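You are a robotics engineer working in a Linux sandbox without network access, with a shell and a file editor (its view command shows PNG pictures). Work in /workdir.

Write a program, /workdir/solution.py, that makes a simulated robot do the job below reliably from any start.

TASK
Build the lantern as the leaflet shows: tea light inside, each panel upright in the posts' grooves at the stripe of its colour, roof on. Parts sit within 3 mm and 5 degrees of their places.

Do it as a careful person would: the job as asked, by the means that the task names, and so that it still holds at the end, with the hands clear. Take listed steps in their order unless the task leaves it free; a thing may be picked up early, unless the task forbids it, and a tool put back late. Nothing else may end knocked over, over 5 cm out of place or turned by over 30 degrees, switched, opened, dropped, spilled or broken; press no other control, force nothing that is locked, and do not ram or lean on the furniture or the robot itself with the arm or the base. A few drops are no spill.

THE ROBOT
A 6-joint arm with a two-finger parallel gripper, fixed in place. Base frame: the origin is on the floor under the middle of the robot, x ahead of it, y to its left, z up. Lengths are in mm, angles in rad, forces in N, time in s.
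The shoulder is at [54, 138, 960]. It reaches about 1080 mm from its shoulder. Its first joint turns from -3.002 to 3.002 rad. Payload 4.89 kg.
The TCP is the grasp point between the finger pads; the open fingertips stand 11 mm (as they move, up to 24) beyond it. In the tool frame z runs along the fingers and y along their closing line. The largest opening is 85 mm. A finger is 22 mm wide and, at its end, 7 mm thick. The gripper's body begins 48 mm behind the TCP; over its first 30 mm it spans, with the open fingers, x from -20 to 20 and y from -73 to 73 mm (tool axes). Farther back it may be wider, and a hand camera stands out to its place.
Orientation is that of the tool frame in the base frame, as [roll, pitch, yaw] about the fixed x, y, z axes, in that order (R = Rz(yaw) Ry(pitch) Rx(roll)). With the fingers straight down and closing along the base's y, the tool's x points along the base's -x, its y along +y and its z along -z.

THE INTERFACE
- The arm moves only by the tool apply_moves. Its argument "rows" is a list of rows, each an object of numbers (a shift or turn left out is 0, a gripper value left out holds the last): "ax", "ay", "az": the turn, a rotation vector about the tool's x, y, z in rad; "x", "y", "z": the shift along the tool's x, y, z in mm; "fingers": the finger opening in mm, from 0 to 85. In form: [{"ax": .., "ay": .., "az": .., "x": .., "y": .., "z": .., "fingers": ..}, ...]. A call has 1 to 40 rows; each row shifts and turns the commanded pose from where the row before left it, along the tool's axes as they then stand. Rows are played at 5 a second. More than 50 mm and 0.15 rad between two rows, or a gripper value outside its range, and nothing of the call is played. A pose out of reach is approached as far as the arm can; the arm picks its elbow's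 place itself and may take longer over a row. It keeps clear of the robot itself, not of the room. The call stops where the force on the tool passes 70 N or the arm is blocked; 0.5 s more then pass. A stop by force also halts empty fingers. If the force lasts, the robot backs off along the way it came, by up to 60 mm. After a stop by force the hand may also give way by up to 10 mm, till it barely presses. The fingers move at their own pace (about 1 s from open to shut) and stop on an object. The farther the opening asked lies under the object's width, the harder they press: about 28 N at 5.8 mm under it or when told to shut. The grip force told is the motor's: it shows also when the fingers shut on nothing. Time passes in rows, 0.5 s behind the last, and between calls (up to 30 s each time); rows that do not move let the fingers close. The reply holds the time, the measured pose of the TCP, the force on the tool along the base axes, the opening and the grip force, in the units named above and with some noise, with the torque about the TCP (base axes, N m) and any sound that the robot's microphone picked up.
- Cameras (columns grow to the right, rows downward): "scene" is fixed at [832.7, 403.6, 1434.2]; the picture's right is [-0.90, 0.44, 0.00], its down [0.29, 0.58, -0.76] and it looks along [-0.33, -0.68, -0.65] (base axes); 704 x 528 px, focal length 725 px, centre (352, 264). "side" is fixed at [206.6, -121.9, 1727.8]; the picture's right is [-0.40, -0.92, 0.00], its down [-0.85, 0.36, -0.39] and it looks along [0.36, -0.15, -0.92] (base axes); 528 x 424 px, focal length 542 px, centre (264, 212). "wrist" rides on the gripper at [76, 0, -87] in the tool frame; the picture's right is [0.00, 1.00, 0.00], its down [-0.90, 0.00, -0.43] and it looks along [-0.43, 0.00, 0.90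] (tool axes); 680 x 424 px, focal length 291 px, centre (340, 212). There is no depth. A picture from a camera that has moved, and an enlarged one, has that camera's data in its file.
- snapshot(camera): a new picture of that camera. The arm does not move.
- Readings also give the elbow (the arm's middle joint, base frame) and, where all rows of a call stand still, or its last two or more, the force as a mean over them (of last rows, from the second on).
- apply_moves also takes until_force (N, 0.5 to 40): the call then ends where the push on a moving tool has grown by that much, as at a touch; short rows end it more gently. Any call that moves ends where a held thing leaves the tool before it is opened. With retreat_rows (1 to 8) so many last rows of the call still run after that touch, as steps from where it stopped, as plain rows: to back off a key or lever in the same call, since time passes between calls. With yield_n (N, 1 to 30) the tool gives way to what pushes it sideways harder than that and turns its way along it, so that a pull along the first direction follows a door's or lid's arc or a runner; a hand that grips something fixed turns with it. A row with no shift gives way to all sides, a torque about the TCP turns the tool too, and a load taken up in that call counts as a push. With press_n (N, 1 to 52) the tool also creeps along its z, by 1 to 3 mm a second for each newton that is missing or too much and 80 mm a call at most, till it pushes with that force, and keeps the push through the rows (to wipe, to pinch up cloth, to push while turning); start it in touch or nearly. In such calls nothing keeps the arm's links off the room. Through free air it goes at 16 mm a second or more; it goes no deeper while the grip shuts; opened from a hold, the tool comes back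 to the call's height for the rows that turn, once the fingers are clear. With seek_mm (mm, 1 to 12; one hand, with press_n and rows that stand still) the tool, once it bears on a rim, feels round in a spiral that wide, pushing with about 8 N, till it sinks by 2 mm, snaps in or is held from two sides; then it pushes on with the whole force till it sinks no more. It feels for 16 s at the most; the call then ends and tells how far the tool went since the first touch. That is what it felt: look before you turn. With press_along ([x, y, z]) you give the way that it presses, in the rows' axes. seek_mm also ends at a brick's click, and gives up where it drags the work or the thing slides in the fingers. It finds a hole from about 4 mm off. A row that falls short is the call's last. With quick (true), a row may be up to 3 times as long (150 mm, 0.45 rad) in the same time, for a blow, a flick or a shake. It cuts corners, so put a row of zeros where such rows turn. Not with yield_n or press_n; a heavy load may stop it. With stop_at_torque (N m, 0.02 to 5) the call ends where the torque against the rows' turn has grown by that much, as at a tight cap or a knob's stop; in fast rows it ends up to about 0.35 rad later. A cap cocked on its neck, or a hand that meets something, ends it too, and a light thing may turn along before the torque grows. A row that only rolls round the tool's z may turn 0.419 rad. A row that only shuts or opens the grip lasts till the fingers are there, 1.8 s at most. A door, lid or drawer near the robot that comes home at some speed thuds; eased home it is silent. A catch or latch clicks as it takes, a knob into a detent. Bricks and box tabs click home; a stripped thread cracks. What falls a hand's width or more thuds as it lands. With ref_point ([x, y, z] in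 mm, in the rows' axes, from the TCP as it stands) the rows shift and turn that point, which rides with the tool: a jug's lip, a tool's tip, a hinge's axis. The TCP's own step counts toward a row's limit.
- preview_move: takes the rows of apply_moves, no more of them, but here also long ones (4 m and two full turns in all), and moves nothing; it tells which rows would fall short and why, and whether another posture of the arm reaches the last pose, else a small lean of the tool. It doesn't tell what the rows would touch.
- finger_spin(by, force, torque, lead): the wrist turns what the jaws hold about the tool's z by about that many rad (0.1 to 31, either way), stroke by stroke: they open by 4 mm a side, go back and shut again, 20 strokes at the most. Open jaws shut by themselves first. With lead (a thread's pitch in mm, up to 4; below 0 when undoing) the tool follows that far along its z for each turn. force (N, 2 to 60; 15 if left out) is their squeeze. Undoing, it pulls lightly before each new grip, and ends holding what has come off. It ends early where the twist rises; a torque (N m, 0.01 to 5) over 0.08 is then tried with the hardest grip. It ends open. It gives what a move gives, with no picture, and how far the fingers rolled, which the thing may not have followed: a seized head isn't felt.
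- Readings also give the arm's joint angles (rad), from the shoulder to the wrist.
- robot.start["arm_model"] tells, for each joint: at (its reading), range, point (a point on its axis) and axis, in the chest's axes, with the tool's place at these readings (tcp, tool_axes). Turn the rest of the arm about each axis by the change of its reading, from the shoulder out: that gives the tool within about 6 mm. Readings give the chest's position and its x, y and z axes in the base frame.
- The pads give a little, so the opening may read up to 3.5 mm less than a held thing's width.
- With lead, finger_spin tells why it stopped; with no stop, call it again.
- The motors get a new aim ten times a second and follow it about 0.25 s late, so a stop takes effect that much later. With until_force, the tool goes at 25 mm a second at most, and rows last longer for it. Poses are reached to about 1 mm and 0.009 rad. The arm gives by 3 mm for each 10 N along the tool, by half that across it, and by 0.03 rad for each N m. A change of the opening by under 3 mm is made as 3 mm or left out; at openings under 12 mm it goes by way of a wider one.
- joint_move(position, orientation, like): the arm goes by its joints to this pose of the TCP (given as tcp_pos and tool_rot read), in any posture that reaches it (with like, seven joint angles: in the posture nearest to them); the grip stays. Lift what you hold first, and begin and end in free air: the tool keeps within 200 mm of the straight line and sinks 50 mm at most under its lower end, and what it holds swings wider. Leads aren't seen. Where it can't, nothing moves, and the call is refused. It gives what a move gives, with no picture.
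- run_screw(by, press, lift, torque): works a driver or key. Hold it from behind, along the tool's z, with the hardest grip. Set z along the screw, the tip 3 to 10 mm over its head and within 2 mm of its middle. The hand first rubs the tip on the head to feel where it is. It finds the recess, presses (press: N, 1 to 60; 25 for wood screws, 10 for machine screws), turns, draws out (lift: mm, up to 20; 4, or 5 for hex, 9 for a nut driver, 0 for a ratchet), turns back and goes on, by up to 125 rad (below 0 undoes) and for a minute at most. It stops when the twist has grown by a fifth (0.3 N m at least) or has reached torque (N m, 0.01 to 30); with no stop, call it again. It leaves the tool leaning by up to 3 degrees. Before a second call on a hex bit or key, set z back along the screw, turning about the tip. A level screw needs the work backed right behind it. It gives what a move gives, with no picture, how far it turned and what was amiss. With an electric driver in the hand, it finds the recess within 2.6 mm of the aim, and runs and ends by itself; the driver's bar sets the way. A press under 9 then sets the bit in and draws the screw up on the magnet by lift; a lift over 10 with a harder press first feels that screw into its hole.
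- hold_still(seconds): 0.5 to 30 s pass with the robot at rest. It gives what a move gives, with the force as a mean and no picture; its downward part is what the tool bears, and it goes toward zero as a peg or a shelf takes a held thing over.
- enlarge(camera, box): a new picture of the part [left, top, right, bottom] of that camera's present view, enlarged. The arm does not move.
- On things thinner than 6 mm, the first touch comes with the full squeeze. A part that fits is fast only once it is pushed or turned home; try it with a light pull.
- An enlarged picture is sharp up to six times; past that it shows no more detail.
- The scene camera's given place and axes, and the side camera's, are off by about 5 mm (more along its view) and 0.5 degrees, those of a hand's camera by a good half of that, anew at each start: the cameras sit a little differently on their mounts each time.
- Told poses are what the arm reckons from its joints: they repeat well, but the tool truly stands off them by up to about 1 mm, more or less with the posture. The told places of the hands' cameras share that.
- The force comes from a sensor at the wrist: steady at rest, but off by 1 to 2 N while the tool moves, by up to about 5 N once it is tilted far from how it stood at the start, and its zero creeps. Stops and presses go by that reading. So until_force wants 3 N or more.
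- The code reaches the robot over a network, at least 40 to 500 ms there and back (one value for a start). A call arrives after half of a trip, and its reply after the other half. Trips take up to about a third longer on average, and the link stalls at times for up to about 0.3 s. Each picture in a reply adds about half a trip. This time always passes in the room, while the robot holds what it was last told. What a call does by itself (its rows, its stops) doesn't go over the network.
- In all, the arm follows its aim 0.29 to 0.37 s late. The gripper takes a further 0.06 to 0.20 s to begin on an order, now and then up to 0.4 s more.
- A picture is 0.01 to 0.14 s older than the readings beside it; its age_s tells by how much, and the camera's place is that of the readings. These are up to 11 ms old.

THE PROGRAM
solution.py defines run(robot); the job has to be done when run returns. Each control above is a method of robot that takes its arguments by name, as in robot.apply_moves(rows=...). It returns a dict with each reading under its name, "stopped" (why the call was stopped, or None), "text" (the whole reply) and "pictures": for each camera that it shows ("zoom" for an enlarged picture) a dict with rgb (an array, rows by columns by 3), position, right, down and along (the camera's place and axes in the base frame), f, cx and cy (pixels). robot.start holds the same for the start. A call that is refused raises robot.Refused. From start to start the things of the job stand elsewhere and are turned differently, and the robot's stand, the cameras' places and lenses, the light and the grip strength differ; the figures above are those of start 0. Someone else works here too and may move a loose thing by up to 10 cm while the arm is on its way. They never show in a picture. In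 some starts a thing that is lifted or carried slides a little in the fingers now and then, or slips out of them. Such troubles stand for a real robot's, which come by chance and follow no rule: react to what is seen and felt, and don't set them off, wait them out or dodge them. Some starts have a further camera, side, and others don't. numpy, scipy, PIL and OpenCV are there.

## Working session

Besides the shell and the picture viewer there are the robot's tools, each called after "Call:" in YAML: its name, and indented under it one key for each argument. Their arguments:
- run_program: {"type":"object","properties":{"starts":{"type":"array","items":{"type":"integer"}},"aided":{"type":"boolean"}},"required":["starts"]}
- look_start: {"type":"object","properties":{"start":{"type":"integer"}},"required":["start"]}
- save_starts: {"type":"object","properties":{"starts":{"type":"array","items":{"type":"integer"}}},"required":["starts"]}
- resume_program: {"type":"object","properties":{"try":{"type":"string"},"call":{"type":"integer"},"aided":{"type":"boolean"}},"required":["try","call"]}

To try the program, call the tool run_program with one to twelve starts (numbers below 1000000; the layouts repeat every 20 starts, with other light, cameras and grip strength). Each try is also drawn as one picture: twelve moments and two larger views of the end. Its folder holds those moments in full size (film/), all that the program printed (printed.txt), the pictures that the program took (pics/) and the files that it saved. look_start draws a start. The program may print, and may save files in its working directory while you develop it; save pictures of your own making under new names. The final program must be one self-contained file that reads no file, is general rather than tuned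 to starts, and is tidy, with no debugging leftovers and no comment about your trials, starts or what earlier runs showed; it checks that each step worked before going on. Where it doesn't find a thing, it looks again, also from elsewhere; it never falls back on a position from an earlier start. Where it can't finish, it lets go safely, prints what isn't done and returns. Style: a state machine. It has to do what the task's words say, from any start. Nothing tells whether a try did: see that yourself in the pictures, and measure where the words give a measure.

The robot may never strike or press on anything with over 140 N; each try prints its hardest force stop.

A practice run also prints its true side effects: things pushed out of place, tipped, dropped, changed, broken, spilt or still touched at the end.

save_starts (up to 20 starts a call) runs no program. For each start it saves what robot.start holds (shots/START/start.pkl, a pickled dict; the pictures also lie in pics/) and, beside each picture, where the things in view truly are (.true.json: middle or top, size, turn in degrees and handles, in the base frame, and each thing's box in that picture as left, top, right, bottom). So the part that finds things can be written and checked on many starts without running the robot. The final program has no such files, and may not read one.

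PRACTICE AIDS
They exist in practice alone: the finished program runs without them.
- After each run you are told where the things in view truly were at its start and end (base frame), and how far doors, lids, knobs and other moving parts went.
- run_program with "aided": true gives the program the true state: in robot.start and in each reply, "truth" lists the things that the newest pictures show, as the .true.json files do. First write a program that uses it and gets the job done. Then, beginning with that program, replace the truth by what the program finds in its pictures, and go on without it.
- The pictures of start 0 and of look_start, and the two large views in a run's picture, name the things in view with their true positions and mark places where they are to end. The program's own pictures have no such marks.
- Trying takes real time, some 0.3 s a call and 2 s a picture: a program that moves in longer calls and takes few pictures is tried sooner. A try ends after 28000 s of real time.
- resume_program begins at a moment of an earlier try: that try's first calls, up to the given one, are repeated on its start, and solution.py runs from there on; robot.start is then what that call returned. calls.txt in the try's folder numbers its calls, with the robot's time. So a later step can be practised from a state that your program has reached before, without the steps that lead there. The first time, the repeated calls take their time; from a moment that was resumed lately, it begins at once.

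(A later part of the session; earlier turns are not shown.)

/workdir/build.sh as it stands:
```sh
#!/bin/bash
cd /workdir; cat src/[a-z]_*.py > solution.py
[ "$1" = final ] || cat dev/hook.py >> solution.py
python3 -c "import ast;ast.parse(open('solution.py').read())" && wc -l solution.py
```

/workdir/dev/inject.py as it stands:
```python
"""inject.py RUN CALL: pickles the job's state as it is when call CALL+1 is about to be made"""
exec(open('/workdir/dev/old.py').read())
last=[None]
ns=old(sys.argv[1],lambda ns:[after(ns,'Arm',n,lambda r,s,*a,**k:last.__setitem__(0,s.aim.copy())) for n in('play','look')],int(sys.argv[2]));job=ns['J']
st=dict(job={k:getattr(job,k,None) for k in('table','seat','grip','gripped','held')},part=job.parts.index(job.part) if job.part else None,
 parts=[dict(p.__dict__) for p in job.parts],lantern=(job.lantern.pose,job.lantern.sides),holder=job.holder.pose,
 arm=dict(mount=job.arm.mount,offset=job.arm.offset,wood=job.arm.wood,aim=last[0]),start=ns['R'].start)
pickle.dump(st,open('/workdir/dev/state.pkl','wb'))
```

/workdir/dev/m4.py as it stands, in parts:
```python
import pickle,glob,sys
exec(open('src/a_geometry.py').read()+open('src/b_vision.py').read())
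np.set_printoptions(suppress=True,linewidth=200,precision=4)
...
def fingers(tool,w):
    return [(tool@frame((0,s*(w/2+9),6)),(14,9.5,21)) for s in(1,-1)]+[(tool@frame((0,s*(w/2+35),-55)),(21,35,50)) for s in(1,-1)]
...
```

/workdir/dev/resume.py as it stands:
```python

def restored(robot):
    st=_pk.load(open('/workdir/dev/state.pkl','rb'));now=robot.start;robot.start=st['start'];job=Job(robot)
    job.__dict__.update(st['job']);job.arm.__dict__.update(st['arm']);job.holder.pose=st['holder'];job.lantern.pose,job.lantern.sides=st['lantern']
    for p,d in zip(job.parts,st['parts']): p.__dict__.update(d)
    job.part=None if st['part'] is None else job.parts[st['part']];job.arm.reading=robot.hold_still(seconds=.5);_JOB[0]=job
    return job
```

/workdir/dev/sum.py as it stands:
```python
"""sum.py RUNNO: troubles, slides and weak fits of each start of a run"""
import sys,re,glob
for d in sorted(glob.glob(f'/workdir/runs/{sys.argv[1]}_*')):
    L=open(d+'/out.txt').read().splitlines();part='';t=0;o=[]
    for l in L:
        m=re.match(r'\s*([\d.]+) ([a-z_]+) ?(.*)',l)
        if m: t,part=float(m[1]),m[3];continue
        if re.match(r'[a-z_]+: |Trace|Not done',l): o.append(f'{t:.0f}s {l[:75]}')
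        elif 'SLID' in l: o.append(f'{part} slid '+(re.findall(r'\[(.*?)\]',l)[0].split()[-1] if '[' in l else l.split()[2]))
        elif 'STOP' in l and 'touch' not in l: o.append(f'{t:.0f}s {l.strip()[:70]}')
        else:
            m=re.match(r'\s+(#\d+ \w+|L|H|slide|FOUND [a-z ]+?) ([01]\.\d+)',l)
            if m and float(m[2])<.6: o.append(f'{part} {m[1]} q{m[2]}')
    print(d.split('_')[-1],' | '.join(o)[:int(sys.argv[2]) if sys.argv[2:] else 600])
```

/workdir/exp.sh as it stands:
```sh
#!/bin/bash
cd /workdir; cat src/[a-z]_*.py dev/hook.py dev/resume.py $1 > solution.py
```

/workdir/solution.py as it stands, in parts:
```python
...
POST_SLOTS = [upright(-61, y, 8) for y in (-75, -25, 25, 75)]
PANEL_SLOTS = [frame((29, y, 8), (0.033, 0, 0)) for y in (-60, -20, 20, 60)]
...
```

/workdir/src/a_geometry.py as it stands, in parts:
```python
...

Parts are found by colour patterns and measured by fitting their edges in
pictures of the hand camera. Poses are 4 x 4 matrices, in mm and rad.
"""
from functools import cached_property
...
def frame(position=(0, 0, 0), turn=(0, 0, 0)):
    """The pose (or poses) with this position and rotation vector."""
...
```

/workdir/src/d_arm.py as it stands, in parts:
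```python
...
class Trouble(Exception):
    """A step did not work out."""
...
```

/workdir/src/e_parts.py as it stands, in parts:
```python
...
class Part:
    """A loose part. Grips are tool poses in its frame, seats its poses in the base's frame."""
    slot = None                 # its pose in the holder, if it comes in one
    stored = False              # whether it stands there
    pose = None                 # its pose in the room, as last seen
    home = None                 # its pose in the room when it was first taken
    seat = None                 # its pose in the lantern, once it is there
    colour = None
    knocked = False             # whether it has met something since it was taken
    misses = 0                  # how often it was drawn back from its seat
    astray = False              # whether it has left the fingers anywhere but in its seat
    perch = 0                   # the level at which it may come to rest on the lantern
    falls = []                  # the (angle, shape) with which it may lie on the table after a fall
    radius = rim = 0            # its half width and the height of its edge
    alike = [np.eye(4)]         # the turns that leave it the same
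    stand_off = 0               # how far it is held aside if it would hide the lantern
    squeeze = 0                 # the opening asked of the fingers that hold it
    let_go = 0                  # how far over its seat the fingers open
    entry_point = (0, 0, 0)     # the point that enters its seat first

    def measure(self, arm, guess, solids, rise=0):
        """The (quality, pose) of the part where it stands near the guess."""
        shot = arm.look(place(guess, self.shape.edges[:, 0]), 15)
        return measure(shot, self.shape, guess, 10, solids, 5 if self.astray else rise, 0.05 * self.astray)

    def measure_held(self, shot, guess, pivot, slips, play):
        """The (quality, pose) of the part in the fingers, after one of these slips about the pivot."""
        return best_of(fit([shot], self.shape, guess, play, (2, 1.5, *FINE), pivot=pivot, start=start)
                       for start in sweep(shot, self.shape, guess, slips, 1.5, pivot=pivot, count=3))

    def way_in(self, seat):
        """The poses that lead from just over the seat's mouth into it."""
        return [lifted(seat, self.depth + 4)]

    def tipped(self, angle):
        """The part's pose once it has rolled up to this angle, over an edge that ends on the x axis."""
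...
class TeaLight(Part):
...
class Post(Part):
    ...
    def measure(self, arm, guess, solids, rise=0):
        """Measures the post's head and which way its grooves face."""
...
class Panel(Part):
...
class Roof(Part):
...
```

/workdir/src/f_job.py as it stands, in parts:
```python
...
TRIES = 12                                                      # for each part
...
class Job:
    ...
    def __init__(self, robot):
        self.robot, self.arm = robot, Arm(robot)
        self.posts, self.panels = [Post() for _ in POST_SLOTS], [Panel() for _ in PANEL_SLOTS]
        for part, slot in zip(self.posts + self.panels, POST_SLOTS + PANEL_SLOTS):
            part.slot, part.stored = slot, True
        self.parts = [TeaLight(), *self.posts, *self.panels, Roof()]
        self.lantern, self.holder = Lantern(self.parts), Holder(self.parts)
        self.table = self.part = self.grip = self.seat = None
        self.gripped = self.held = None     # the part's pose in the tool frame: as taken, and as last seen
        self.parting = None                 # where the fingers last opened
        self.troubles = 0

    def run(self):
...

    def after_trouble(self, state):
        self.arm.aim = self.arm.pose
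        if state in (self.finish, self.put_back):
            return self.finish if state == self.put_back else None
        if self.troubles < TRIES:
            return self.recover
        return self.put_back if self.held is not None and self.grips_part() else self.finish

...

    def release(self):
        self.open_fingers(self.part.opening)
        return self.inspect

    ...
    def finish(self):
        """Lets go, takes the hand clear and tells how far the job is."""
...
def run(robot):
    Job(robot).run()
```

Call:
run_program:
  starts: [72,73,74,75,76,77,78,79,80,81,82,83]

```text
start 72: the program ran to its end; ended at 384 s after 237 calls; force stops 0; side effects: none; picture: runs/059_start72/film.png
truly, at the start (base frame, mm): lantern base middle [634.0, -380.0, 747.0], turned 168.0 degrees; grooved post middle [776.0, -102.0, 806.0], turned -138.0 degrees; grooved post middle [843.0, -176.0, 806.0], turned -138.0 degrees; grooved post middle [810.0, -139.0, 806.0], turned 42.0 degrees; grooved post middle [876.0, -214.0, 806.0], turned -48.0 degrees; heart panel middle [744.0, -201.0, 798.0], turned -138.0 degrees; tree panel middle [797.0, -261.0, 798.0], turned -138.0 degrees; star panel middle [718.0, -171.0, 798.0], turned -138.0 degrees; house panel middle [771.0, -231.0, 798.0], turned -138.0 degrees; battery tea light middle [445.0, -418.0, 753.0], turned 80.0 degrees; lantern roof middle [665.0, -658.0, 761.0], turned -154.0 degrees; parts holder middle [781.0, -198.0, 748.0], turned -138.0 degrees; pincushion top middle [884.0, 85.0, 754.0], turned 45.0 degrees
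truly, at the end (base frame, mm): lantern base middle [634.0, -380.0, 747.0], turned 168.0 degrees; grooved post middle [687.0, -345.0, 806.0], turned 168.0 degrees; grooved post middle [599.0, -327.0, 806.0], turned -101.0 degrees; grooved post middle [669.0, -433.0, 806.0], turned 79.0 degrees; grooved post middle [581.0, -415.0, 806.0], turned -12.0 degrees; heart panel middle [643.0, -336.0, 814.0], turned 168.0 degrees; tree panel middle [590.0, -371.0, 814.0], turned 78.0 degrees; star panel middle [625.0, -424.0, 814.0], turned 168.0 degrees; house panel middle [678.0, -390.0, 814.0], turned 78.0 degrees; battery tea light middle [633.0, -379.0, 771.0], turned 96.0 degrees; lantern roof middle [634.0, -380.0, 887.0], turned -101.0 degrees; parts holder middle [781.0, -199.0, 748.0], turned -139.0 degrees; lantern leaflet middle [982.0, -435.0, 868.0], turned -126.0 degrees; teal short strip middle [452.0, -602.0, 744.0], turned -136.0 degrees; pink long strip middle [397.0, -571.0, 744.0], turned -134.0 degrees
The lantern is built.

start 73: the program ran to its end; ended at 426 s after 237 calls; force stops 0; side effects: none; picture: runs/059_start73/film.png
truly, at the start (base frame, mm): lantern base middle [668.0, -345.0, 747.0], turned -144.0 degrees; grooved post middle [830.0, -23.0, 806.0], turned -148.0 degrees; grooved post middle [883.0, -107.0, 806.0], turned -148.0 degrees; grooved post middle [857.0, -65.0, 806.0], turned 32.0 degrees; grooved post middle [910.0, -150.0, 806.0], turned -58.0 degrees; heart panel middle [782.0, -115.0, 798.0], turned -148.0 degrees; tree panel middle [825.0, -183.0, 798.0], turned -148.0 degrees; star panel middle [761.0, -82.0, 798.0], turned -148.0 degrees; house panel middle [804.0, -149.0, 798.0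], turned -148.0 degrees; battery tea light middle [491.0, -324.0, 753.0], turned 108.0 degrees; lantern roof middle [552.0, -537.0, 761.0], turned 153.0 degrees; pincushion top middle [849.0, 120.0, 754.0], turned 45.0 degrees; china thimble middle [905.0, 177.0, 747.0], turned -135.0 degrees; parts holder middle [819.0, -118.0, 748.0], turned -148.0 degrees
truly, at the end (base frame, mm): lantern base middle [668.0, -345.0, 747.0], turned -144.0 degrees; grooved post middle [730.0, -356.0, 806.0], turned 126.0 degrees; grooved post middle [678.0, -283.0, 806.0], turned -144.0 degrees; grooved post middle [657.0, -408.0, 806.0], turned 36.0 degrees; grooved post middle [605.0, -334.0, 806.0], turned -55.0 degrees; heart panel middle [642.0, -308.0, 814.0], turned -145.0 degrees; tree panel middle [630.0, -371.0, 814.0], turned 125.0 degrees; star panel middle [693.0, -382.0, 814.0], turned -145.0 degrees; house panel middle [704.0, -320.0, 814.0], turned 125.0 degrees; battery tea light middle [667.0, -344.0, 771.0], turned 115.0 degrees; lantern roof middle [668.0, -345.0, 887.0], turned -145.0 degrees; lantern leaflet middle [942.0, -416.0, 868.0], turned -135.0 degrees; parts holder middle [819.0, -119.0, 748.0], turned -148.0 degrees
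The lantern is built.

start 74: the program ran to its end; ended at 359 s after 256 calls; force stops 0; side effects: none; picture: runs/059_start74/film.png
truly, at the start (base frame, mm): lantern base middle [589.0, -270.0, 747.0], turned -132.0 degrees; grooved post middle [836.0, -82.0, 806.0], turned -159.0 degrees; grooved post middle [871.0, -176.0, 806.0], turned -159.0 degrees; grooved post middle [854.0, -129.0, 806.0], turned 21.0 degrees; grooved post middle [889.0, -222.0, 806.0], turned -69.0 degrees; heart panel middle [771.0, -164.0, 798.0], turned -159.0 degrees; tree panel middle [799.0, -239.0, 798.0], turned -159.0 degrees; star panel middle [756.0, -127.0, 798.0], turned -159.0 degrees; house panel middle [785.0, -201.0, 798.0], turned -159.0 degrees; battery tea light middle [484.0, -211.0, 753.0], turned -43.0 degrees; lantern roof middle [508.0, -569.0, 761.0], turned 57.0 degrees; parts holder middle [805.0, -174.0, 748.0], turned -159.0 degrees; pincushion top middle [813.0, 85.0, 754.0], turned 45.0 degrees
truly, at the end (base frame, mm): lantern base middle [589.0, -270.0, 747.0], turned -132.0 degrees; grooved post middle [652.0, -266.0, 806.0], turned 138.0 degrees; grooved post middle [586.0, -206.0, 806.0], turned -132.0 degrees; grooved post middle [592.0, -333.0, 806.0], turned 48.0 degrees; grooved post middle [525.0, -273.0, 806.0], turned -42.0 degrees; heart panel middle [556.0, -239.0, 814.0], turned -132.0 degrees; tree panel middle [559.0, -302.0, 814.0], turned 138.0 degrees; star panel middle [622.0, -300.0, 814.0], turned 48.0 degrees; house panel middle [619.0, -236.0, 814.0], turned 138.0 degrees; battery tea light middle [588.0, -270.0, 771.0], turned -54.0 degrees; lantern roof middle [589.0, -269.0, 887.0],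 turned 138.0 degrees; parts holder middle [805.0, -173.0, 748.0], turned -160.0 degrees; lantern leaflet middle [855.0, -533.0, 868.0], turned -131.0 degrees
The lantern is built.

start 75: the program ran to its end; ended at 462 s after 254 calls; force stops 0; side effects: none; picture: runs/059_start75/film.png
truly, at the start (base frame, mm): lantern base middle [565.0, -312.0, 747.0], turned -53.0 degrees; grooved post middle [669.0, 34.0, 806.0], turned -104.0 degrees; grooved post middle [766.0, 10.0, 806.0], turned -104.0 degrees; grooved post middle [717.0, 22.0, 806.0], turned 76.0 degrees; grooved post middle [814.0, -3.0, 806.0], turned -14.0 degrees; heart panel middle [699.0, -66.0, 798.0], turned -104.0 degrees; tree panel middle [776.0, -86.0, 798.0], turned -104.0 degrees; star panel middle [660.0, -57.0, 798.0], turned -104.0 degrees; house panel middle [737.0, -76.0, 798.0], turned -104.0 degrees; battery tea light middle [411.0, -120.0, 753.0], turned 173.0 degrees; lantern roof middle [504.0, -465.0, 761.0], turned 139.0 degrees; teal short strip middle [346.0, -496.0, 744.0], turned -136.0 degrees; pink long strip middle [291.0, -465.0, 744.0], turned -134.0 degrees; pink short strip middle [351.0, -576.0, 744.0], turned -138.0 degrees; white square middle [291.0, -550.0, 744.0], turned -138.0 degrees; lantern leaflet middle [866.0, -355.0, 868.0], turned -132.0 degrees
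truly, at the end (base frame, mm): lantern base middle [565.0, -312.0, 747.0], turned -53.0 degrees; grooved post middle [628.0, -320.0, 806.0], turned 128.0 degrees; grooved post middle [574.0, -248.0, 806.0], turned -143.0 degrees; grooved post middle [556.0, -375.0, 806.0], turned 37.0 degrees; grooved post middle [502.0, -303.0, 806.0], turned -52.0 degrees; heart panel middle [529.0, -338.0, 814.0], turned -53.0 degrees; tree panel middle [592.0, -348.0, 814.0], turned 37.0 degrees; star panel middle [601.0, -284.0, 814.0], turned -53.0 degrees; house panel middle [538.0, -275.0, 814.0], turned 37.0 degrees; battery tea light middle [565.0, -311.0, 771.0], turned 151.0 degrees; lantern roof middle [565.0, -312.0, 887.0], turned 127.0 degrees; lantern leaflet middle [866.0, -355.0, 868.0], turned -132.0 degrees; teal short strip middle [346.0, -496.0, 744.0], turned -136.0 degrees; parts holder middle [726.0, -43.0, 748.0], turned -104.0 degrees; pink long strip middle [291.0, -465.0, 744.0], turned -134.0 degrees
The lantern is built.

start 76: the program ran to its end; ended at 347 s after 241 calls; force stops 0; side effects: none; picture: runs/059_start76/film.png
truly, at the start (base frame, mm): lantern base middle [444.0, -311.0, 747.0], turned -125.0 degrees; grooved post middle [658.0, -51.0, 806.0], turned -143.0 degrees; grooved post middle [717.0, -131.0, 806.0], turned -143.0 degrees; grooved post middle [688.0, -91.0, 806.0], turned 37.0 degrees; grooved post middle [747.0, -171.0, 806.0], turned -53.0 degrees; heart panel middle [617.0, -147.0, 798.0], turned -143.0 degrees; tree panel middle [665.0, -211.0, 798.0], turned -143.0 degrees; star panel middle [593.0, -115.0, 798.0], turned -143.0 degrees; house panel middle [641.0, -179.0, 798.0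], turned -143.0 degrees; battery tea light middle [235.0, -510.0, 753.0], turned 141.0 degrees; lantern roof middle [491.0, -597.0, 761.0], turned 58.0 degrees; teal short strip middle [310.0, -672.0, 744.0], turned -136.0 degrees; pink long strip middle [256.0, -642.0, 744.0], turned -134.0 degrees; blue short strip middle [188.0, -625.0, 744.0], turned -133.0 degrees; orange strip middle [154.0, -574.0, 744.0], turned -134.0 degrees; lantern leaflet middle [828.0, -552.0, 868.0], turned -129.0 degrees
truly, at the end (base frame, mm): lantern base middle [444.0, -311.0, 747.0], turned -125.0 degrees; grooved post middle [507.0, -299.0, 806.0], turned 145.0 degrees; grooved post middle [432.0, -248.0, 806.0], turned -125.0 degrees; grooved post middle [456.0, -373.0, 806.0], turned 55.0 degrees; grooved post middle [381.0, -322.0, 806.0], turned -34.0 degrees; heart panel middle [407.0, -285.0, 814.0], turned 55.0 degrees; tree panel middle [419.0, -347.0, 814.0], turned 145.0 degrees; star panel middle [482.0, -336.0, 814.0], turned 56.0 degrees; house panel middle [469.0, -274.0, 814.0], turned 145.0 degrees; battery tea light middle [444.0, -311.0, 771.0], turned 166.0 degrees; lantern roof middle [444.0, -311.0, 887.0], turned 55.0 degrees; parts holder middle [652.0, -145.0, 748.0], turned -143.0 degrees
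The lantern is built.

start 77: the program ran to its end; ended at 425 s after 237 calls; force stops 0; side effects: none; picture: runs/059_start77/film.png
truly, at the start (base frame, mm): lantern base middle [406.0, 272.0, 747.0], turned 163.0 degrees; grooved post middle [438.0, 532.0, 806.0], turned -88.0 degrees; grooved post middle [538.0, 536.0, 806.0], turned -88.0 degrees; grooved post middle [488.0, 534.0, 806.0], turned 92.0 degrees; grooved post middle [588.0, 538.0, 806.0], turned 2.0 degrees; heart panel middle [495.0, 444.0, 798.0], turned -88.0 degrees; tree panel middle [574.0, 447.0, 798.0], turned -88.0 degrees; star panel middle [455.0, 443.0, 798.0], turned -88.0 degrees; house panel middle [535.0, 446.0, 798.0], turned -88.0 degrees; battery tea light middle [325.0, 124.0, 753.0], turned 14.0 degrees; lantern roof middle [586.0, 133.0, 761.0], turned -84.0 degrees; teal short strip middle [545.0, -106.0, 744.0], turned -91.0 degrees; pink short strip middle [605.0, -159.0, 744.0], turned -93.0 degrees; pink long strip middle [485.0, -123.0, 744.0], turned -89.0 degrees; white square middle [545.0, -183.0, 744.0], turned -93.0 degrees; quilt block sample middle [739.0, -315.0, 830.0], turned -90.0 degrees
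truly, at the end (base frame, mm): lantern base middle [406.0, 272.0, 747.0], turned 163.0 degrees; grooved post middle [462.0, 302.0, 806.0], turned 162.0 degrees; grooved post middle [376.0, 328.0, 806.0], turned -108.0 degrees; grooved post middle [435.0, 215.0, 806.0], turned 73.0 degrees; grooved post middle [349.0, 242.0, 806.0], turned -17.0 degrees; heart panel middle [419.0, 315.0, 814.0], turned 163.0 degrees; tree panel middle [362.0, 285.0, 814.0], turned -107.0 degrees; star panel middle [392.0, 229.0, 814.0], turned 163.0 degrees; house panel middle [449.0, 258.0, 814.0], turned -107.0 degrees; battery tea light middle [405.0, 272.0, 771.0], turned 25.0 degrees; lantern roof middle [406.0, 272.0, 887.0], turned -107.0 degrees; parts holder middle [513.0, 474.0, 748.0], turned -88.0 degrees
The lantern is built.

start 78: the program ran to its end; ended at 384 s after 239 calls; force stops 0; side effects: none; picture: runs/059_start78/film.png
truly, at the start (base frame, mm): lantern base middle [508.0, -272.0, 747.0], turned -73.0 degrees; grooved post middle [726.0, -13.0, 806.0], turned -151.0 degrees; grooved post middle [774.0, -100.0, 806.0], turned -151.0 degrees; grooved post middle [750.0, -57.0, 806.0], turned 29.0 degrees; grooved post middle [799.0, -144.0, 806.0], turned -61.0 degrees; heart panel middle [673.0, -103.0, 798.0], turned -151.0 degrees; tree panel middle [712.0, -173.0, 798.0], turned -151.0 degrees; star panel middle [653.0, -68.0, 798.0], turned -151.0 degrees; house panel middle [692.0, -138.0, 798.0], turned -151.0 degrees; battery tea light middle [296.0, -271.0, 753.0], turned -133.0 degrees; lantern roof middle [405.0, -460.0, 761.0], turned -109.0 degrees; parts holder middle [709.0, -108.0, 748.0], turned -151.0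 degrees; lantern leaflet middle [764.0, -426.0, 868.0], turned -140.0 degrees
truly, at the end (base frame, mm): lantern base middle [508.0, -272.0, 747.0], turned -73.0 degrees; grooved post middle [564.0, -303.0, 806.0], turned 107.0 degrees; grooved post middle [538.0, -217.0, 806.0], turned -164.0 degrees; grooved post middle [477.0, -328.0, 806.0], turned 16.0 degrees; grooved post middle [452.0, -242.0, 806.0], turned -73.0 degrees; heart panel middle [465.0, -284.0, 814.0], turned 106.0 degrees; tree panel middle [520.0, -316.0, 814.0], turned -164.0 degrees; star panel middle [551.0, -260.0, 814.0], turned 106.0 degrees; house panel middle [496.0, -229.0, 814.0], turned -164.0 degrees; battery tea light middle [507.0, -272.0, 771.0], turned -117.0 degrees; lantern roof middle [508.0, -272.0, 887.0], turned -74.0 degrees; lantern leaflet middle [764.0, -426.0, 868.0], turned -140.0 degrees; parts holder middle [708.0, -108.0, 748.0], turned -151.0 degrees
The lantern is built.

start 79: the program ran to its end; ended at 422 s after 248 calls; force stops 0; side effects: none; picture: runs/059_start79/film.png
truly, at the start (base frame, mm): lantern base middle [500.0, -305.0, 747.0], turned -11.0 degrees; grooved post middle [698.0, -11.0, 806.0], turned -140.0 degrees; grooved post middle [762.0, -88.0, 806.0], turned -140.0 degrees; grooved post middle [730.0, -49.0, 806.0], turned 40.0 degrees; grooved post middle [794.0, -126.0, 806.0], turned -50.0 degrees; heart panel middle [663.0, -109.0, 798.0], turned -140.0 degrees; tree panel middle [714.0, -171.0, 798.0], turned -140.0 degrees; star panel middle [638.0, -78.0, 798.0], turned -140.0 degrees; house panel middle [689.0, -140.0, 798.0], turned -140.0 degrees; battery tea light middle [409.0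, -400.0, 753.0], turned -135.0 degrees; lantern roof middle [488.0, -604.0, 761.0], turned 124.0 degrees; blue short strip middle [188.0, -484.0, 744.0], turned -133.0 degrees; orange strip middle [154.0, -433.0, 744.0], turned -134.0 degrees; pink long strip middle [256.0, -501.0, 744.0], turned -134.0 degrees; teal short strip middle [310.0, -531.0, 744.0], turned -136.0 degrees; white square middle [256.0, -585.0, 744.0], turned -138.0 degrees
truly, at the end (base frame, mm): lantern base middle [500.0, -305.0, 747.0], turned -11.0 degrees; grooved post middle [552.0, -269.0, 806.0], turned 169.0 degrees; grooved post middle [464.0, -252.0, 806.0], turned -101.0 degrees; grooved post middle [535.0, -358.0, 806.0], turned 79.0 degrees; grooved post middle [447.0, -341.0, 806.0], turned -11.0 degrees; heart panel middle [490.0, -350.0, 814.0], turned 169.0 degrees; tree panel middle [544.0, -313.0, 814.0], turned 79.0 degrees; star panel middle [508.0, -261.0, 814.0], turned 169.0 degrees; house panel middle [456.0, -296.0, 814.0], turned 78.0 degrees; battery tea light middle [500.0, -305.0, 771.0], turned -86.0 degrees; lantern roof middle [499.0, -305.0, 887.0], turned 169.0 degrees; lantern leaflet middle [775.0, -438.0, 868.0], turned -139.0 degrees; parts holder middle [699.0, -107.0, 748.0], turned -141.0 degrees; teal short strip middle [310.0, -531.0, 744.0], turned -136.0 degrees; pink long strip middle [256.0, -501.0, 744.0], turned -134.0 degrees
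The lantern is built.

start 80: the program ran to its end; ended at 455 s after 237 calls; force stops 0; side effects: none; picture: runs/059_start80/film.png
truly, at the start (base frame, mm): lantern base middle [486.0, -215.0, 747.0], turned 130.0 degrees; grooved post middle [638.0, -16.0, 806.0], turned -106.0 degrees; grooved post middle [734.0, -44.0, 806.0], turned -106.0 degrees; grooved post middle [686.0, -30.0, 806.0], turned 74.0 degrees; grooved post middle [782.0, -57.0, 806.0], turned -16.0 degrees; heart panel middle [664.0, -117.0, 798.0], turned -106.0 degrees; tree panel middle [741.0, -139.0, 798.0], turned -106.0 degrees; star panel middle [626.0, -106.0, 798.0], turned -106.0 degrees; house panel middle [703.0, -128.0, 798.0], turned -106.0 degrees; battery tea light middle [574.0, -347.0, 753.0], turned 91.0 degrees; lantern roof middle [456.0, -518.0, 761.0], turned 99.0 degrees; lantern leaflet middle [756.0, -540.0, 868.0], turned -141.0 degrees; parts holder middle [693.0, -95.0, 748.0], turned -106.0 degrees; teal short strip middle [310.0, -602.0, 744.0], turned -136.0 degrees; pink long strip middle [256.0, -571.0, 744.0], turned -134.0 degrees
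truly, at the end (base frame, mm): lantern base middle [486.0, -215.0, 747.0], turned 130.0 degrees; grooved post middle [549.0, -221.0, 806.0], turned 130.0 degrees; grooved post middle [491.0, -152.0, 806.0], turned -140.0 degrees; grooved post middle [480.0, -279.0, 806.0], turned 40.0 degrees; grooved post middle [423.0, -209.0, 806.0], turned -50.0 degrees; heart panel middle [521.0, -186.0, 814.0], turned -50.0 degrees; tree panel middle [457.0, -180.0, 814.0], turned 40.0 degrees; star panel middle [451.0, -244.0, 814.0], turned -50.0 degrees; house panel middle [515.0, -250.0, 814.0], turned 40.0 degrees; battery tea light middle [485.0, -215.0, 771.0], turned 101.0 degrees; lantern roof middle [485.0, -215.0, 887.0], turned 130.0 degrees; parts holder middle [693.0, -95.0, 748.0], turned -106.0 degrees
The lantern is built.

start 81: the program ran to its end; ended at 353 s after 237 calls; force stops 0; side effects: none; picture: runs/059_start81/film.png
truly, at the start (base frame, mm): lantern base middle [457.0, -318.0, 747.0], turned 90.0 degrees; grooved post middle [690.0, -2.0, 806.0], turned -156.0 degrees; grooved post middle [731.0, -94.0, 806.0], turned -156.0 degrees; grooved post middle [710.0, -48.0, 806.0], turned 24.0 degrees; grooved post middle [751.0, -139.0, 806.0], turned -66.0 degrees; heart panel middle [629.0, -87.0, 798.0], turned -156.0 degrees; tree panel middle [662.0, -160.0, 798.0], turned -156.0 degrees; star panel middle [613.0, -51.0, 798.0], turned -156.0 degrees; house panel middle [646.0, -124.0, 798.0], turned -156.0 degrees; battery tea light middle [339.0, -391.0, 753.0], turned 167.0 degrees; lantern roof middle [465.0, -624.0, 761.0], turned 26.0 degrees; lantern leaflet middle [781.0, -399.0, 868.0], turned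 -128.0 degrees; parts holder middle [665.0, -95.0, 748.0], turned -156.0 degrees
truly, at the end (base frame, mm): lantern base middle [456.0, -316.0, 747.0], turned 90.0 degrees; grooved post middle [502.0, -361.0, 806.0], turned 90.0 degrees; grooved post middle [501.0, -271.0, 806.0], turned 179.0 degrees; grooved post middle [411.0, -361.0, 806.0], turned 0.0 degrees; grooved post middle [411.0, -271.0, 806.0], turned -90.0 degrees; heart panel middle [502.0, -316.0, 814.0], turned 90.0 degrees; tree panel middle [456.0, -271.0, 814.0], turned -180.0 degrees; star panel middle [411.0, -316.0, 814.0], turned 90.0 degrees; house panel middle [456.0, -362.0, 814.0], turned -180.0 degrees; battery tea light middle [456.0, -316.0, 771.0], turned 138.0 degrees; lantern roof middle [456.0, -316.0, 887.0], turned 0.0 degrees; lantern leaflet middle [781.0, -399.0, 868.0], turned -128.0 degrees; parts holder middle [665.0, -95.0, 748.0], turned -156.0 degrees; teal short strip middle [275.0, -566.0, 744.0], turned -136.0 degrees
The lantern is built.

start 82: the program ran to its end; ended at 402 s after 262 calls; force stops 0; side effects: none; picture: runs/059_start82/film.png
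truly, at the start (base frame, mm): lantern base middle [495.0, -259.0, 747.0], turned 136.0 degrees; grooved post middle [721.0, -27.0, 806.0], turned -147.0 degrees; grooved post middle [775.0, -111.0, 806.0], turned -147.0 degrees; grooved post middle [748.0, -69.0, 806.0], turned 33.0 degrees; grooved post middle [802.0, -153.0, 806.0], turned -57.0 degrees; heart panel middle [674.0, -121.0, 798.0], turned -147.0 degrees; tree panel middle [717.0, -188.0, 798.0], turned -147.0 degrees; star panel middle [652.0, -87.0, 798.0], turned -147.0 degrees; house panel middle [695.0, -154.0, 798.0], turned -147.0 degrees; battery tea light middle [328.0, -289.0, 753.0], turned -176.0 degrees; lantern roof middle [465.0, -454.0, 761.0], turned -150.0 degrees; pink long strip middle [256.0, -501.0, 744.0], turned -134.0 degrees; teal short strip middle [310.0, -531.0, 744.0], turned -136.0 degrees; orange strip middle [154.0, -433.0, 744.0], turned -134.0 degrees; blue short strip middle [188.0, -484.0, 744.0], turned -133.0 degrees; white square middle [256.0, -585.0, 744.0], turned -138.0 degrees
truly, at the end (base frame, mm): lantern base middle [495.0, -259.0, 747.0], turned 136.0 degrees; grooved post middle [559.0, -257.0, 806.0], turned 136.0 degrees; grooved post middle [493.0, -195.0, 806.0], turned -134.0 degrees; grooved post middle [496.0, -323.0, 806.0], turned 46.0 degrees; grooved post middle [431.0, -261.0, 806.0], turned -44.0 degrees; heart panel middle [527.0, -227.0, 814.0], turned 136.0 degrees; tree panel middle [462.0, -229.0, 814.0], turned 46.0 degrees; star panel middle [464.0, -292.0, 814.0], turned 136.0 degrees; house panel middle [527.0, -290.0, 814.0], turned 46.0 degrees; battery tea light middle [494.0, -259.0, 771.0], turned -159.0 degrees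; lantern roof middle [495.0, -259.0, 887.0], turned -134.0 degrees; parts holder middle [710.0, -123.0, 748.0], turned -147.0 degrees; lantern leaflet middle [742.0, -495.0, 868.0], turned -134.0 degrees
The lantern is built.

start 83: the program ran to its end; ended at 363 s after 238 calls; force stops 0; side effects: none; picture: runs/059_start83/film.png
truly, at the start (base frame, mm): lantern base middle [593.0, -265.0, 747.0], turned -94.0 degrees; grooved post middle [833.0, -142.0, 806.0], turned -131.0 degrees; grooved post middle [908.0, -208.0, 806.0], turned -131.0 degrees; grooved post middle [870.0, -175.0, 806.0], turned 49.0 degrees; grooved post middle [945.0, -241.0, 806.0], turned -41.0 degrees; heart panel middle [813.0, -245.0, 798.0], turned -131.0 degrees; tree panel middle [873.0, -298.0, 798.0], turned -131.0 degrees; star panel middle [783.0, -218.0, 798.0], turned -131.0 degrees; house panel middle [843.0, -271.0, 798.0], turned -131.0 degrees; battery tea light middle [431.0, -379.0, 753.0], turned -76.0 degrees; lantern roof middle [571.0, -500.0, 761.0], turned -146.0 degrees; orange strip middle [260.0, -539.0, 744.0], turned -134.0 degrees; blue short strip middle [294.0, -590.0, 744.0], turned -133.0 degrees; pink long strip middle [362.0, -607.0, 744.0], turned -134.0 degrees; teal short strip middle [416.0, -637.0, 744.0], turned -136.0 degrees; white square middle [362.0, -692.0, 744.0], turned -138.0 degrees
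truly, at the end (base frame, mm): lantern base middle [593.0, -266.0, 747.0], turned -94.0 degrees; grooved post middle [642.0, -224.0, 806.0], turned 176.0 degrees; grooved post middle [552.0, -217.0, 806.0], turned -94.0 degrees; grooved post middle [635.0, -314.0, 806.0], turned 86.0 degrees; grooved post middle [545.0, -307.0, 806.0], turned -4.0 degrees; heart panel middle [549.0, -262.0, 814.0], turned 86.0 degrees; tree panel middle [590.0, -311.0, 814.0], turned 176.0 degrees; star panel middle [638.0, -269.0, 814.0], turned 85.0 degrees; house panel middle [597.0, -221.0, 814.0], turned 176.0 degrees; battery tea light middle [592.0, -266.0, 771.0], turned -51.0 degrees; lantern roof middle [593.0, -266.0, 887.0], turned -94.0 degrees; parts holder middle [848.0, -237.0, 748.0], turned -132.0 degrees
The lantern is built.
```

```bash
cd /workdir && python3 dev/sum.py 059
```

```text
start72 
start73 
start74 post slid 2.8 | post slid 19.2 | 166s insert: the post does not go in | post slid 19.3 | blue panel slid 6.5
start75 
start76 yellow panel slid 5.5
start77 yellow panel slid 7.4 | pink panel slid 22.4 | green panel slid 6.5
start78 blue panel slid 7.9
start79 post slid 10.7 | pink panel slid 9. | 312s thread: the pink panel caught on a post | pink panel slid 6.6
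start80 
start81 post slid 2.6 | post slid 10.9 | blue panel slid 7.4 | green panel slid 21.
start82 post slid 16.7 | post slid 9.8 | pink panel slid 4.1 | 353s [227] STOP stopped in row 6: the held thing left the tool [-0.3, -0.3, | 353s carry: the arm did not get there (stopped in row 6: the held thing left the | roof #230 check q0.34 | roof #232 check q0.44 | roof #234 check q0.39 | 356s inspect: the roof does not sit in its place
start83 
```

View /workdir/runs/059_start82/film.png

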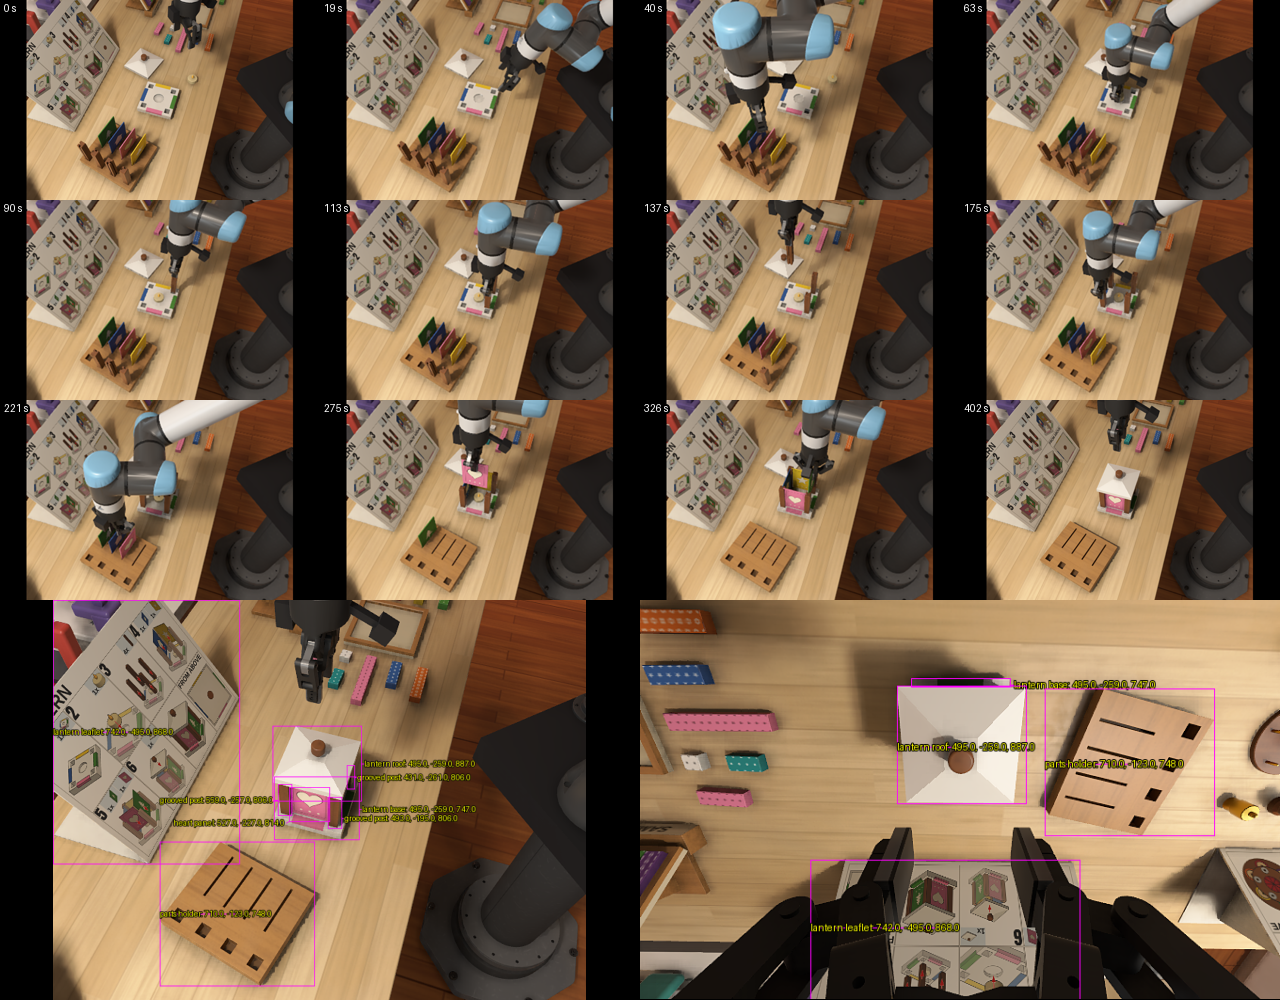

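```bash
cd /workdir && mkdir -p bak/src059 && cp src/*.py bak/src059/ && ls runs/059_start82 && python3 - <<'EOF'
def sub(f,a,b):
    s=open(f).read();assert s.count(a)==1,(f,a,s.count(a));open(f,'w').write(s.replace(a,b))
sub('src/a_geometry.py','''Parts are found by colour patterns and measured by fitting their edges in
pictures of the hand camera. Poses are 4 x 4 matrices, in mm and rad.
''','''The states of Job run in this order, from choose on once for each part:
    find_base, calibrate, survey, choose, approach, grasp, carry, lower, enter,
    thread (panels only), insert, release, inspect; then finish.
A state that fails raises Trouble, which leads to recover, and from there to
withdraw, inspect or approach (with set_upright for an overturned part). A part
that cannot be fitted is put back.

Parts are found by colour patterns and measured by fitting their edges in
pictures of the hand camera. Poses are 4 x 4 matrices, in mm and rad.
''')
s=open('src/e_parts.py').read();a=s.index('    """A loose part. Grips');b=s.index('    def measure(self, arm, guess, solids, rise=0):\n        """The (quality, pose) of the part where')
s=s[:a]+'''    """A loose part. Grips are tool poses in its frame, seats its poses in the base's frame.

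    Each kind tells its shape, its width between the pads, the opening to take it with, the depth
    of its seat, the height to view it from, and the slips and play that it has in the fingers.
    """
    alike = [np.eye(4)]         # the turns that leave it the same
    stand_off = 0               # how far it is held aside if it would hide the lantern
    squeeze = 0                 # the opening asked of the fingers that hold it
    let_go = 0                  # how far over its seat the fingers open
    entry_point = (0, 0, 0)     # the point that enters its seat first
    perch = 0                   # the level at which it may come to rest on the lantern
    falls = []                  # the (angle, shape) with which it may lie on the table after a fall
    edge_grips = []             # the grips that take it when it lies overturned
    radius = rim = 0            # its half width and the height of its edge

    def __init__(self, slot=None):
        self.slot = slot                    # its pose in the holder, if it comes in one
        self.stored = slot is not None      # whether it stands there
        self.pose = None                    # its pose in the room, as last seen
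        self.home = None                    # its pose in the room when it was first taken
        self.seat = None                    # its pose in the lantern, once it is there
        self.colour = None
        self.knocked = False                # whether it has met something since it was taken
        self.misses = 0                     # how often it was drawn back from its seat
        self.astray = False                 # whether it has left the fingers anywhere but in its seat

'''+s[b:]
open('src/e_parts.py','w').write(s)
sub('src/f_job.py','''        self.posts, self.panels = [Post() for _ in POST_SLOTS], [Panel() for _ in PANEL_SLOTS]
        for part, slot in zip(self.posts + self.panels, POST_SLOTS + PANEL_SLOTS):
            part.slot, part.stored = slot, True
        self.parts = [TeaLight(), *self.posts, *self.panels, Roof()]
''','''        self.panels = [Panel(slot) for slot in PANEL_SLOTS]
        self.parts = [TeaLight(), *map(Post, POST_SLOTS), *self.panels, Roof()]
''')
sub('src/f_job.py','''    def after_trouble(self, state):
        self.arm.aim = self.arm.pose
''','''    def after_trouble(self, state):
        """The state that follows a failed one: another try, or else a safe end."""
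        self.arm.aim = self.arm.pose
''')
sub('src/f_job.py','''    def release(self):
''','''    def release(self):
        """Lets go of the seated part."""
''')
EOF
grep -n "self.posts" src/*.py; ./build.sh final; python3 -c "
import runpy;m=runpy.run_path('solution.py');print([p.name for p in (m['TeaLight'](),m['Post'](1),m['Panel'](1),m['Roof']())])"; awk 'length>120' solution.py; grep -n -E "open\(|pickle|import |print\(|truth|start ?[0-9]|debug|TODO" solution.py; sed -n '/^class Job/,/# -- states/p' solution.py | head -70
```

```text
calls.txt
film
film.png
log.pkl
out.txt
pics
printed.txt
solution.py
1417 solution.py
['tea light', 'post', 'panel', 'roof']
13:from functools import cached_property
14:from itertools import product
15:from typing import NamedTuple
17:import cv2
18:import numpy as np
19:from scipy.ndimage import median_filter, minimum_filter
20:from scipy.optimize import least_squares, linear_sum_assignment
21:from scipy.spatial.transform import Rotation
981:                print(f"{state.__name__}: {trouble}")
1410:        print(f"Not done: {', '.join(missing)}." if missing else "The lantern is built.")
class Job:
    """A state machine: each state is a method that returns the next one."""

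    def __init__(self, robot):
        self.robot, self.arm = robot, Arm(robot)
        self.panels = [Panel(slot) for slot in PANEL_SLOTS]
        self.parts = [TeaLight(), *map(Post, POST_SLOTS), *self.panels, Roof()]
        self.lantern, self.holder = Lantern(self.parts), Holder(self.parts)
        self.table = self.part = self.grip = self.seat = None
        self.gripped = self.held = None     # the part's pose in the tool frame: as taken, and as last seen
        self.parting = None                 # where the fingers last opened
        self.troubles = 0

    def run(self):
        state = self.find_base
        while state:
            try:
                state = state()
            except (Trouble, self.robot.Refused) as trouble:
                print(f"{state.__name__}: {trouble}")
                self.troubles += 1
                state = self.after_trouble(state)

    def after_trouble(self, state):
        """The state that follows a failed one: another try, or else a safe end."""
        self.arm.aim = self.arm.pose
        if state in (self.finish, self.put_back):
            return self.finish if state == self.put_back else None
        if self.troubles < TRIES:
            return self.recover
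        return self.put_back if self.held is not None and self.grips_part() else self.finish

    # -- finding things

    def solids(self, *without):
        things = [thing for thing in (self.lantern, self.holder) if thing.pose is not None and thing not in without]
        return [solid for thing in things for solid in carried(thing.pose, thing.shape.solids)]

    def viewpoints(self, point, height):
        """Poses that overlook the table round a point."""
        home = upright(point[0], point[1], height, self.arm.homeward(point))
        for shift in [(70, 0), (-60, 170), (-60, -170), (170, 170), (170, -170), (-130, 0)]:
            spot = place(home, (*shift, 0))
            yield self.arm.within_reach(downward(*spot, self.arm.homeward(spot)), height - point[2])

    def overviews(self, near):
        """Pictures of the table round a point, from one viewpoint after the other."""
        height = self.table + SURVEY_HEIGHT + 50 * (self.held is not None)
        for viewpoint in self.viewpoints((*near[:2], self.table), height):
            self.arm.travel(viewpoint, self.table + CARRY_HEIGHT)
            yield self.arm.look()

    def spot(self, shot, shape, near, radius, level, fallen=False):
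        """The pose of a thing that shows in this picture, lying at this level, or None.

        It has to show at the same place from a step aside too, which its likeness on the leaflet does not.
        """
        arm = self.arm
        loose = dict(rise=4, lean=0.05) if fallen or level > self.table else {}
        wanted = SURE_FIT if fallen else GOOD_FIT
        slack = 24 if len(shape.yaws) > 10 else 12
        cell = 3 if abs(shape.edges[:, 0]).max() < 45 else 4
        for score, guess in search(shot, shape.pattern, level, near, radius, shape.yaws, cell):
            points = place(guess, shape.edges[:, 0])
            if score > 0.45 and shot.sees(points).mean() > 0.5:
                close = arm.look(points, 30)
                quality, pose = best_of(measure(close, shape, guess @ upright(yaw=yaw), slack, **loose)
                                        for yaw in (shape.yaws if fallen else [0]))
                if quality > wanted:
                    aside = np.copysign(80, place(inverse(arm.aim), origin(pose))[1])
```

```bash
cd /workdir && grep -n -A8 "grasp yellow" runs/059_start72/out.txt | head -14; cat > dev/e10.py <<'EOF'
# dev only: every insertion fails
def _run(robot):
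    job=restored(robot);job.troubles=TRIES-2
    def insert(): raise Trouble('forced')
    job.insert=insert;job.find_base=job.lower;job.run()
EOF
```

```text
99: 191.8 grasp yellow panel
100-   w 2.9 38.5
101- 200.2 carry yellow panel
102- 203.6 lower yellow panel
103-   #131 held 0.96 [0.  0.1 0.5] [-1. -0. -3.] 
104-   L 0.86 [ 0.5 -1.4] 0
105- 207.7 enter yellow panel
106-   slide 0.96 0.0 
107-   L 0.88 [ 0.  -0.1] 0
```

```bash
cd /workdir && python3 dev/inject.py 059_start72 130 2>&1 | tail -3; ./exp.sh dev/e10.py
```

```text
(no output)
```

Call:
resume_program:
  try: "runs/059_start72"
  call: 130

```text
start 72: the program ran to its end; ended at 265 s after 30 calls; force stops 0; side effects: none; picture: runs/060_start72/film.png
truly, at the start (base frame, mm): lantern base middle [634.0, -380.0, 747.0], turned 168.0 degrees; grooved post middle [776.0, -102.0, 806.0], turned -138.0 degrees; grooved post middle [843.0, -176.0, 806.0], turned -138.0 degrees; grooved post middle [810.0, -139.0, 806.0], turned 42.0 degrees; grooved post middle [876.0, -214.0, 806.0], turned -48.0 degrees; heart panel middle [744.0, -201.0, 798.0], turned -138.0 degrees; tree panel middle [797.0, -261.0, 798.0], turned -138.0 degrees; star panel middle [718.0, -171.0, 798.0], turned -138.0 degrees; house panel middle [771.0, -231.0, 798.0], turned -138.0 degrees; battery tea light middle [445.0, -418.0, 753.0], turned 80.0 degrees; lantern roof middle [665.0, -658.0, 761.0], turned -154.0 degrees; parts holder middle [781.0, -198.0, 748.0], turned -138.0 degrees; pincushion top middle [884.0, 85.0, 754.0], turned 45.0 degrees
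truly, at the end (base frame, mm): lantern base middle [634.0, -380.0, 747.0], turned 168.0 degrees; grooved post middle [687.0, -345.0, 806.0], turned 168.0 degrees; grooved post middle [599.0, -327.0, 806.0], turned -102.0 degrees; grooved post middle [669.0, -433.0, 806.0], turned 79.0 degrees; grooved post middle [580.0, -415.0, 806.0], turned -12.0 degrees; heart panel middle [744.0, -201.0, 798.0], turned -138.0 degrees; tree panel middle [798.0, -261.0, 798.0], turned -138.0 degrees; star panel middle [718.0, -170.0, 798.0], turned -138.0 degrees; house panel middle [771.0, -231.0, 798.0], turned -138.0 degrees; battery tea light middle [633.0, -379.0, 771.0], turned 96.0 degrees; lantern roof middle [665.0, -658.0, 761.0], turned -154.0 degrees; parts holder middle [781.0, -198.0, 748.0], turned -138.0 degrees; pincushion top middle [884.0, 85.0, 754.0], turned 45.0 degrees; brass thumb nut middle [1043.0, -88.0, 758.0], turned -135.0 degrees; lantern leaflet middle [982.0, -435.0, 868.0], turned -126.0 degrees; upper tier middle [993.0, 18.0, 747.0], turned -135.0 degrees
Not done: yellow panel, pink panel, blue panel, green panel, roof.
```

```bash
cd /workdir && cat runs/060_start72/out.txt | cut -c1-150; ./build.sh final; mkdir -p bak/final && cp src/*.py solution.py bak/final/; md5sum solution.py; tail -5 solution.py
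```

```text
 204.8 lower yellow panel
   #2 held 0.97 [0.  0.1 0.5] [-0. -0. -3.] 
   L 0.86 [ 0.5 -1.3] 0
 208.8 enter yellow panel
   slide 0.91 0.3 
   L 0.88 [-0.1 -0.2] 0
 214.3 thread yellow panel
   #10 held 0.84 [-1.7 -0.   1.4] [ -1. -25.  -2.] 
   drag 0.2
insert: forced
 221.8 recover yellow panel
 221.8 withdraw yellow panel
 229.0 carry yellow panel
 230.6 lower yellow panel
   #15 held 0.9 [-0.1  0.1  0.9] [-0. -0. -3.] 
   L 0.87 [0.2 0. ] 0
 234.6 enter yellow panel
   slide 0.97 -0.1 
   L 0.86 [0.1 0. ] 0
 240.0 thread yellow panel
   #23 held 0.86 [-0.4 -0.   0.4] [-0. -4. -1.] 
   drag 0.1
insert: forced
 247.5 put_back yellow panel
 247.5 withdraw yellow panel
 261.1 finish yellow panel
Not done: yellow panel, pink panel, blue panel, green panel, roof.
1417 solution.py
a49fe4aca568f1082ee2c213bbd60a80  solution.py
        arm.move(arm.within_reach(lifted(arm.aim, 100 if missing else 60), 150))


def run(robot):
    Job(robot).run()
```

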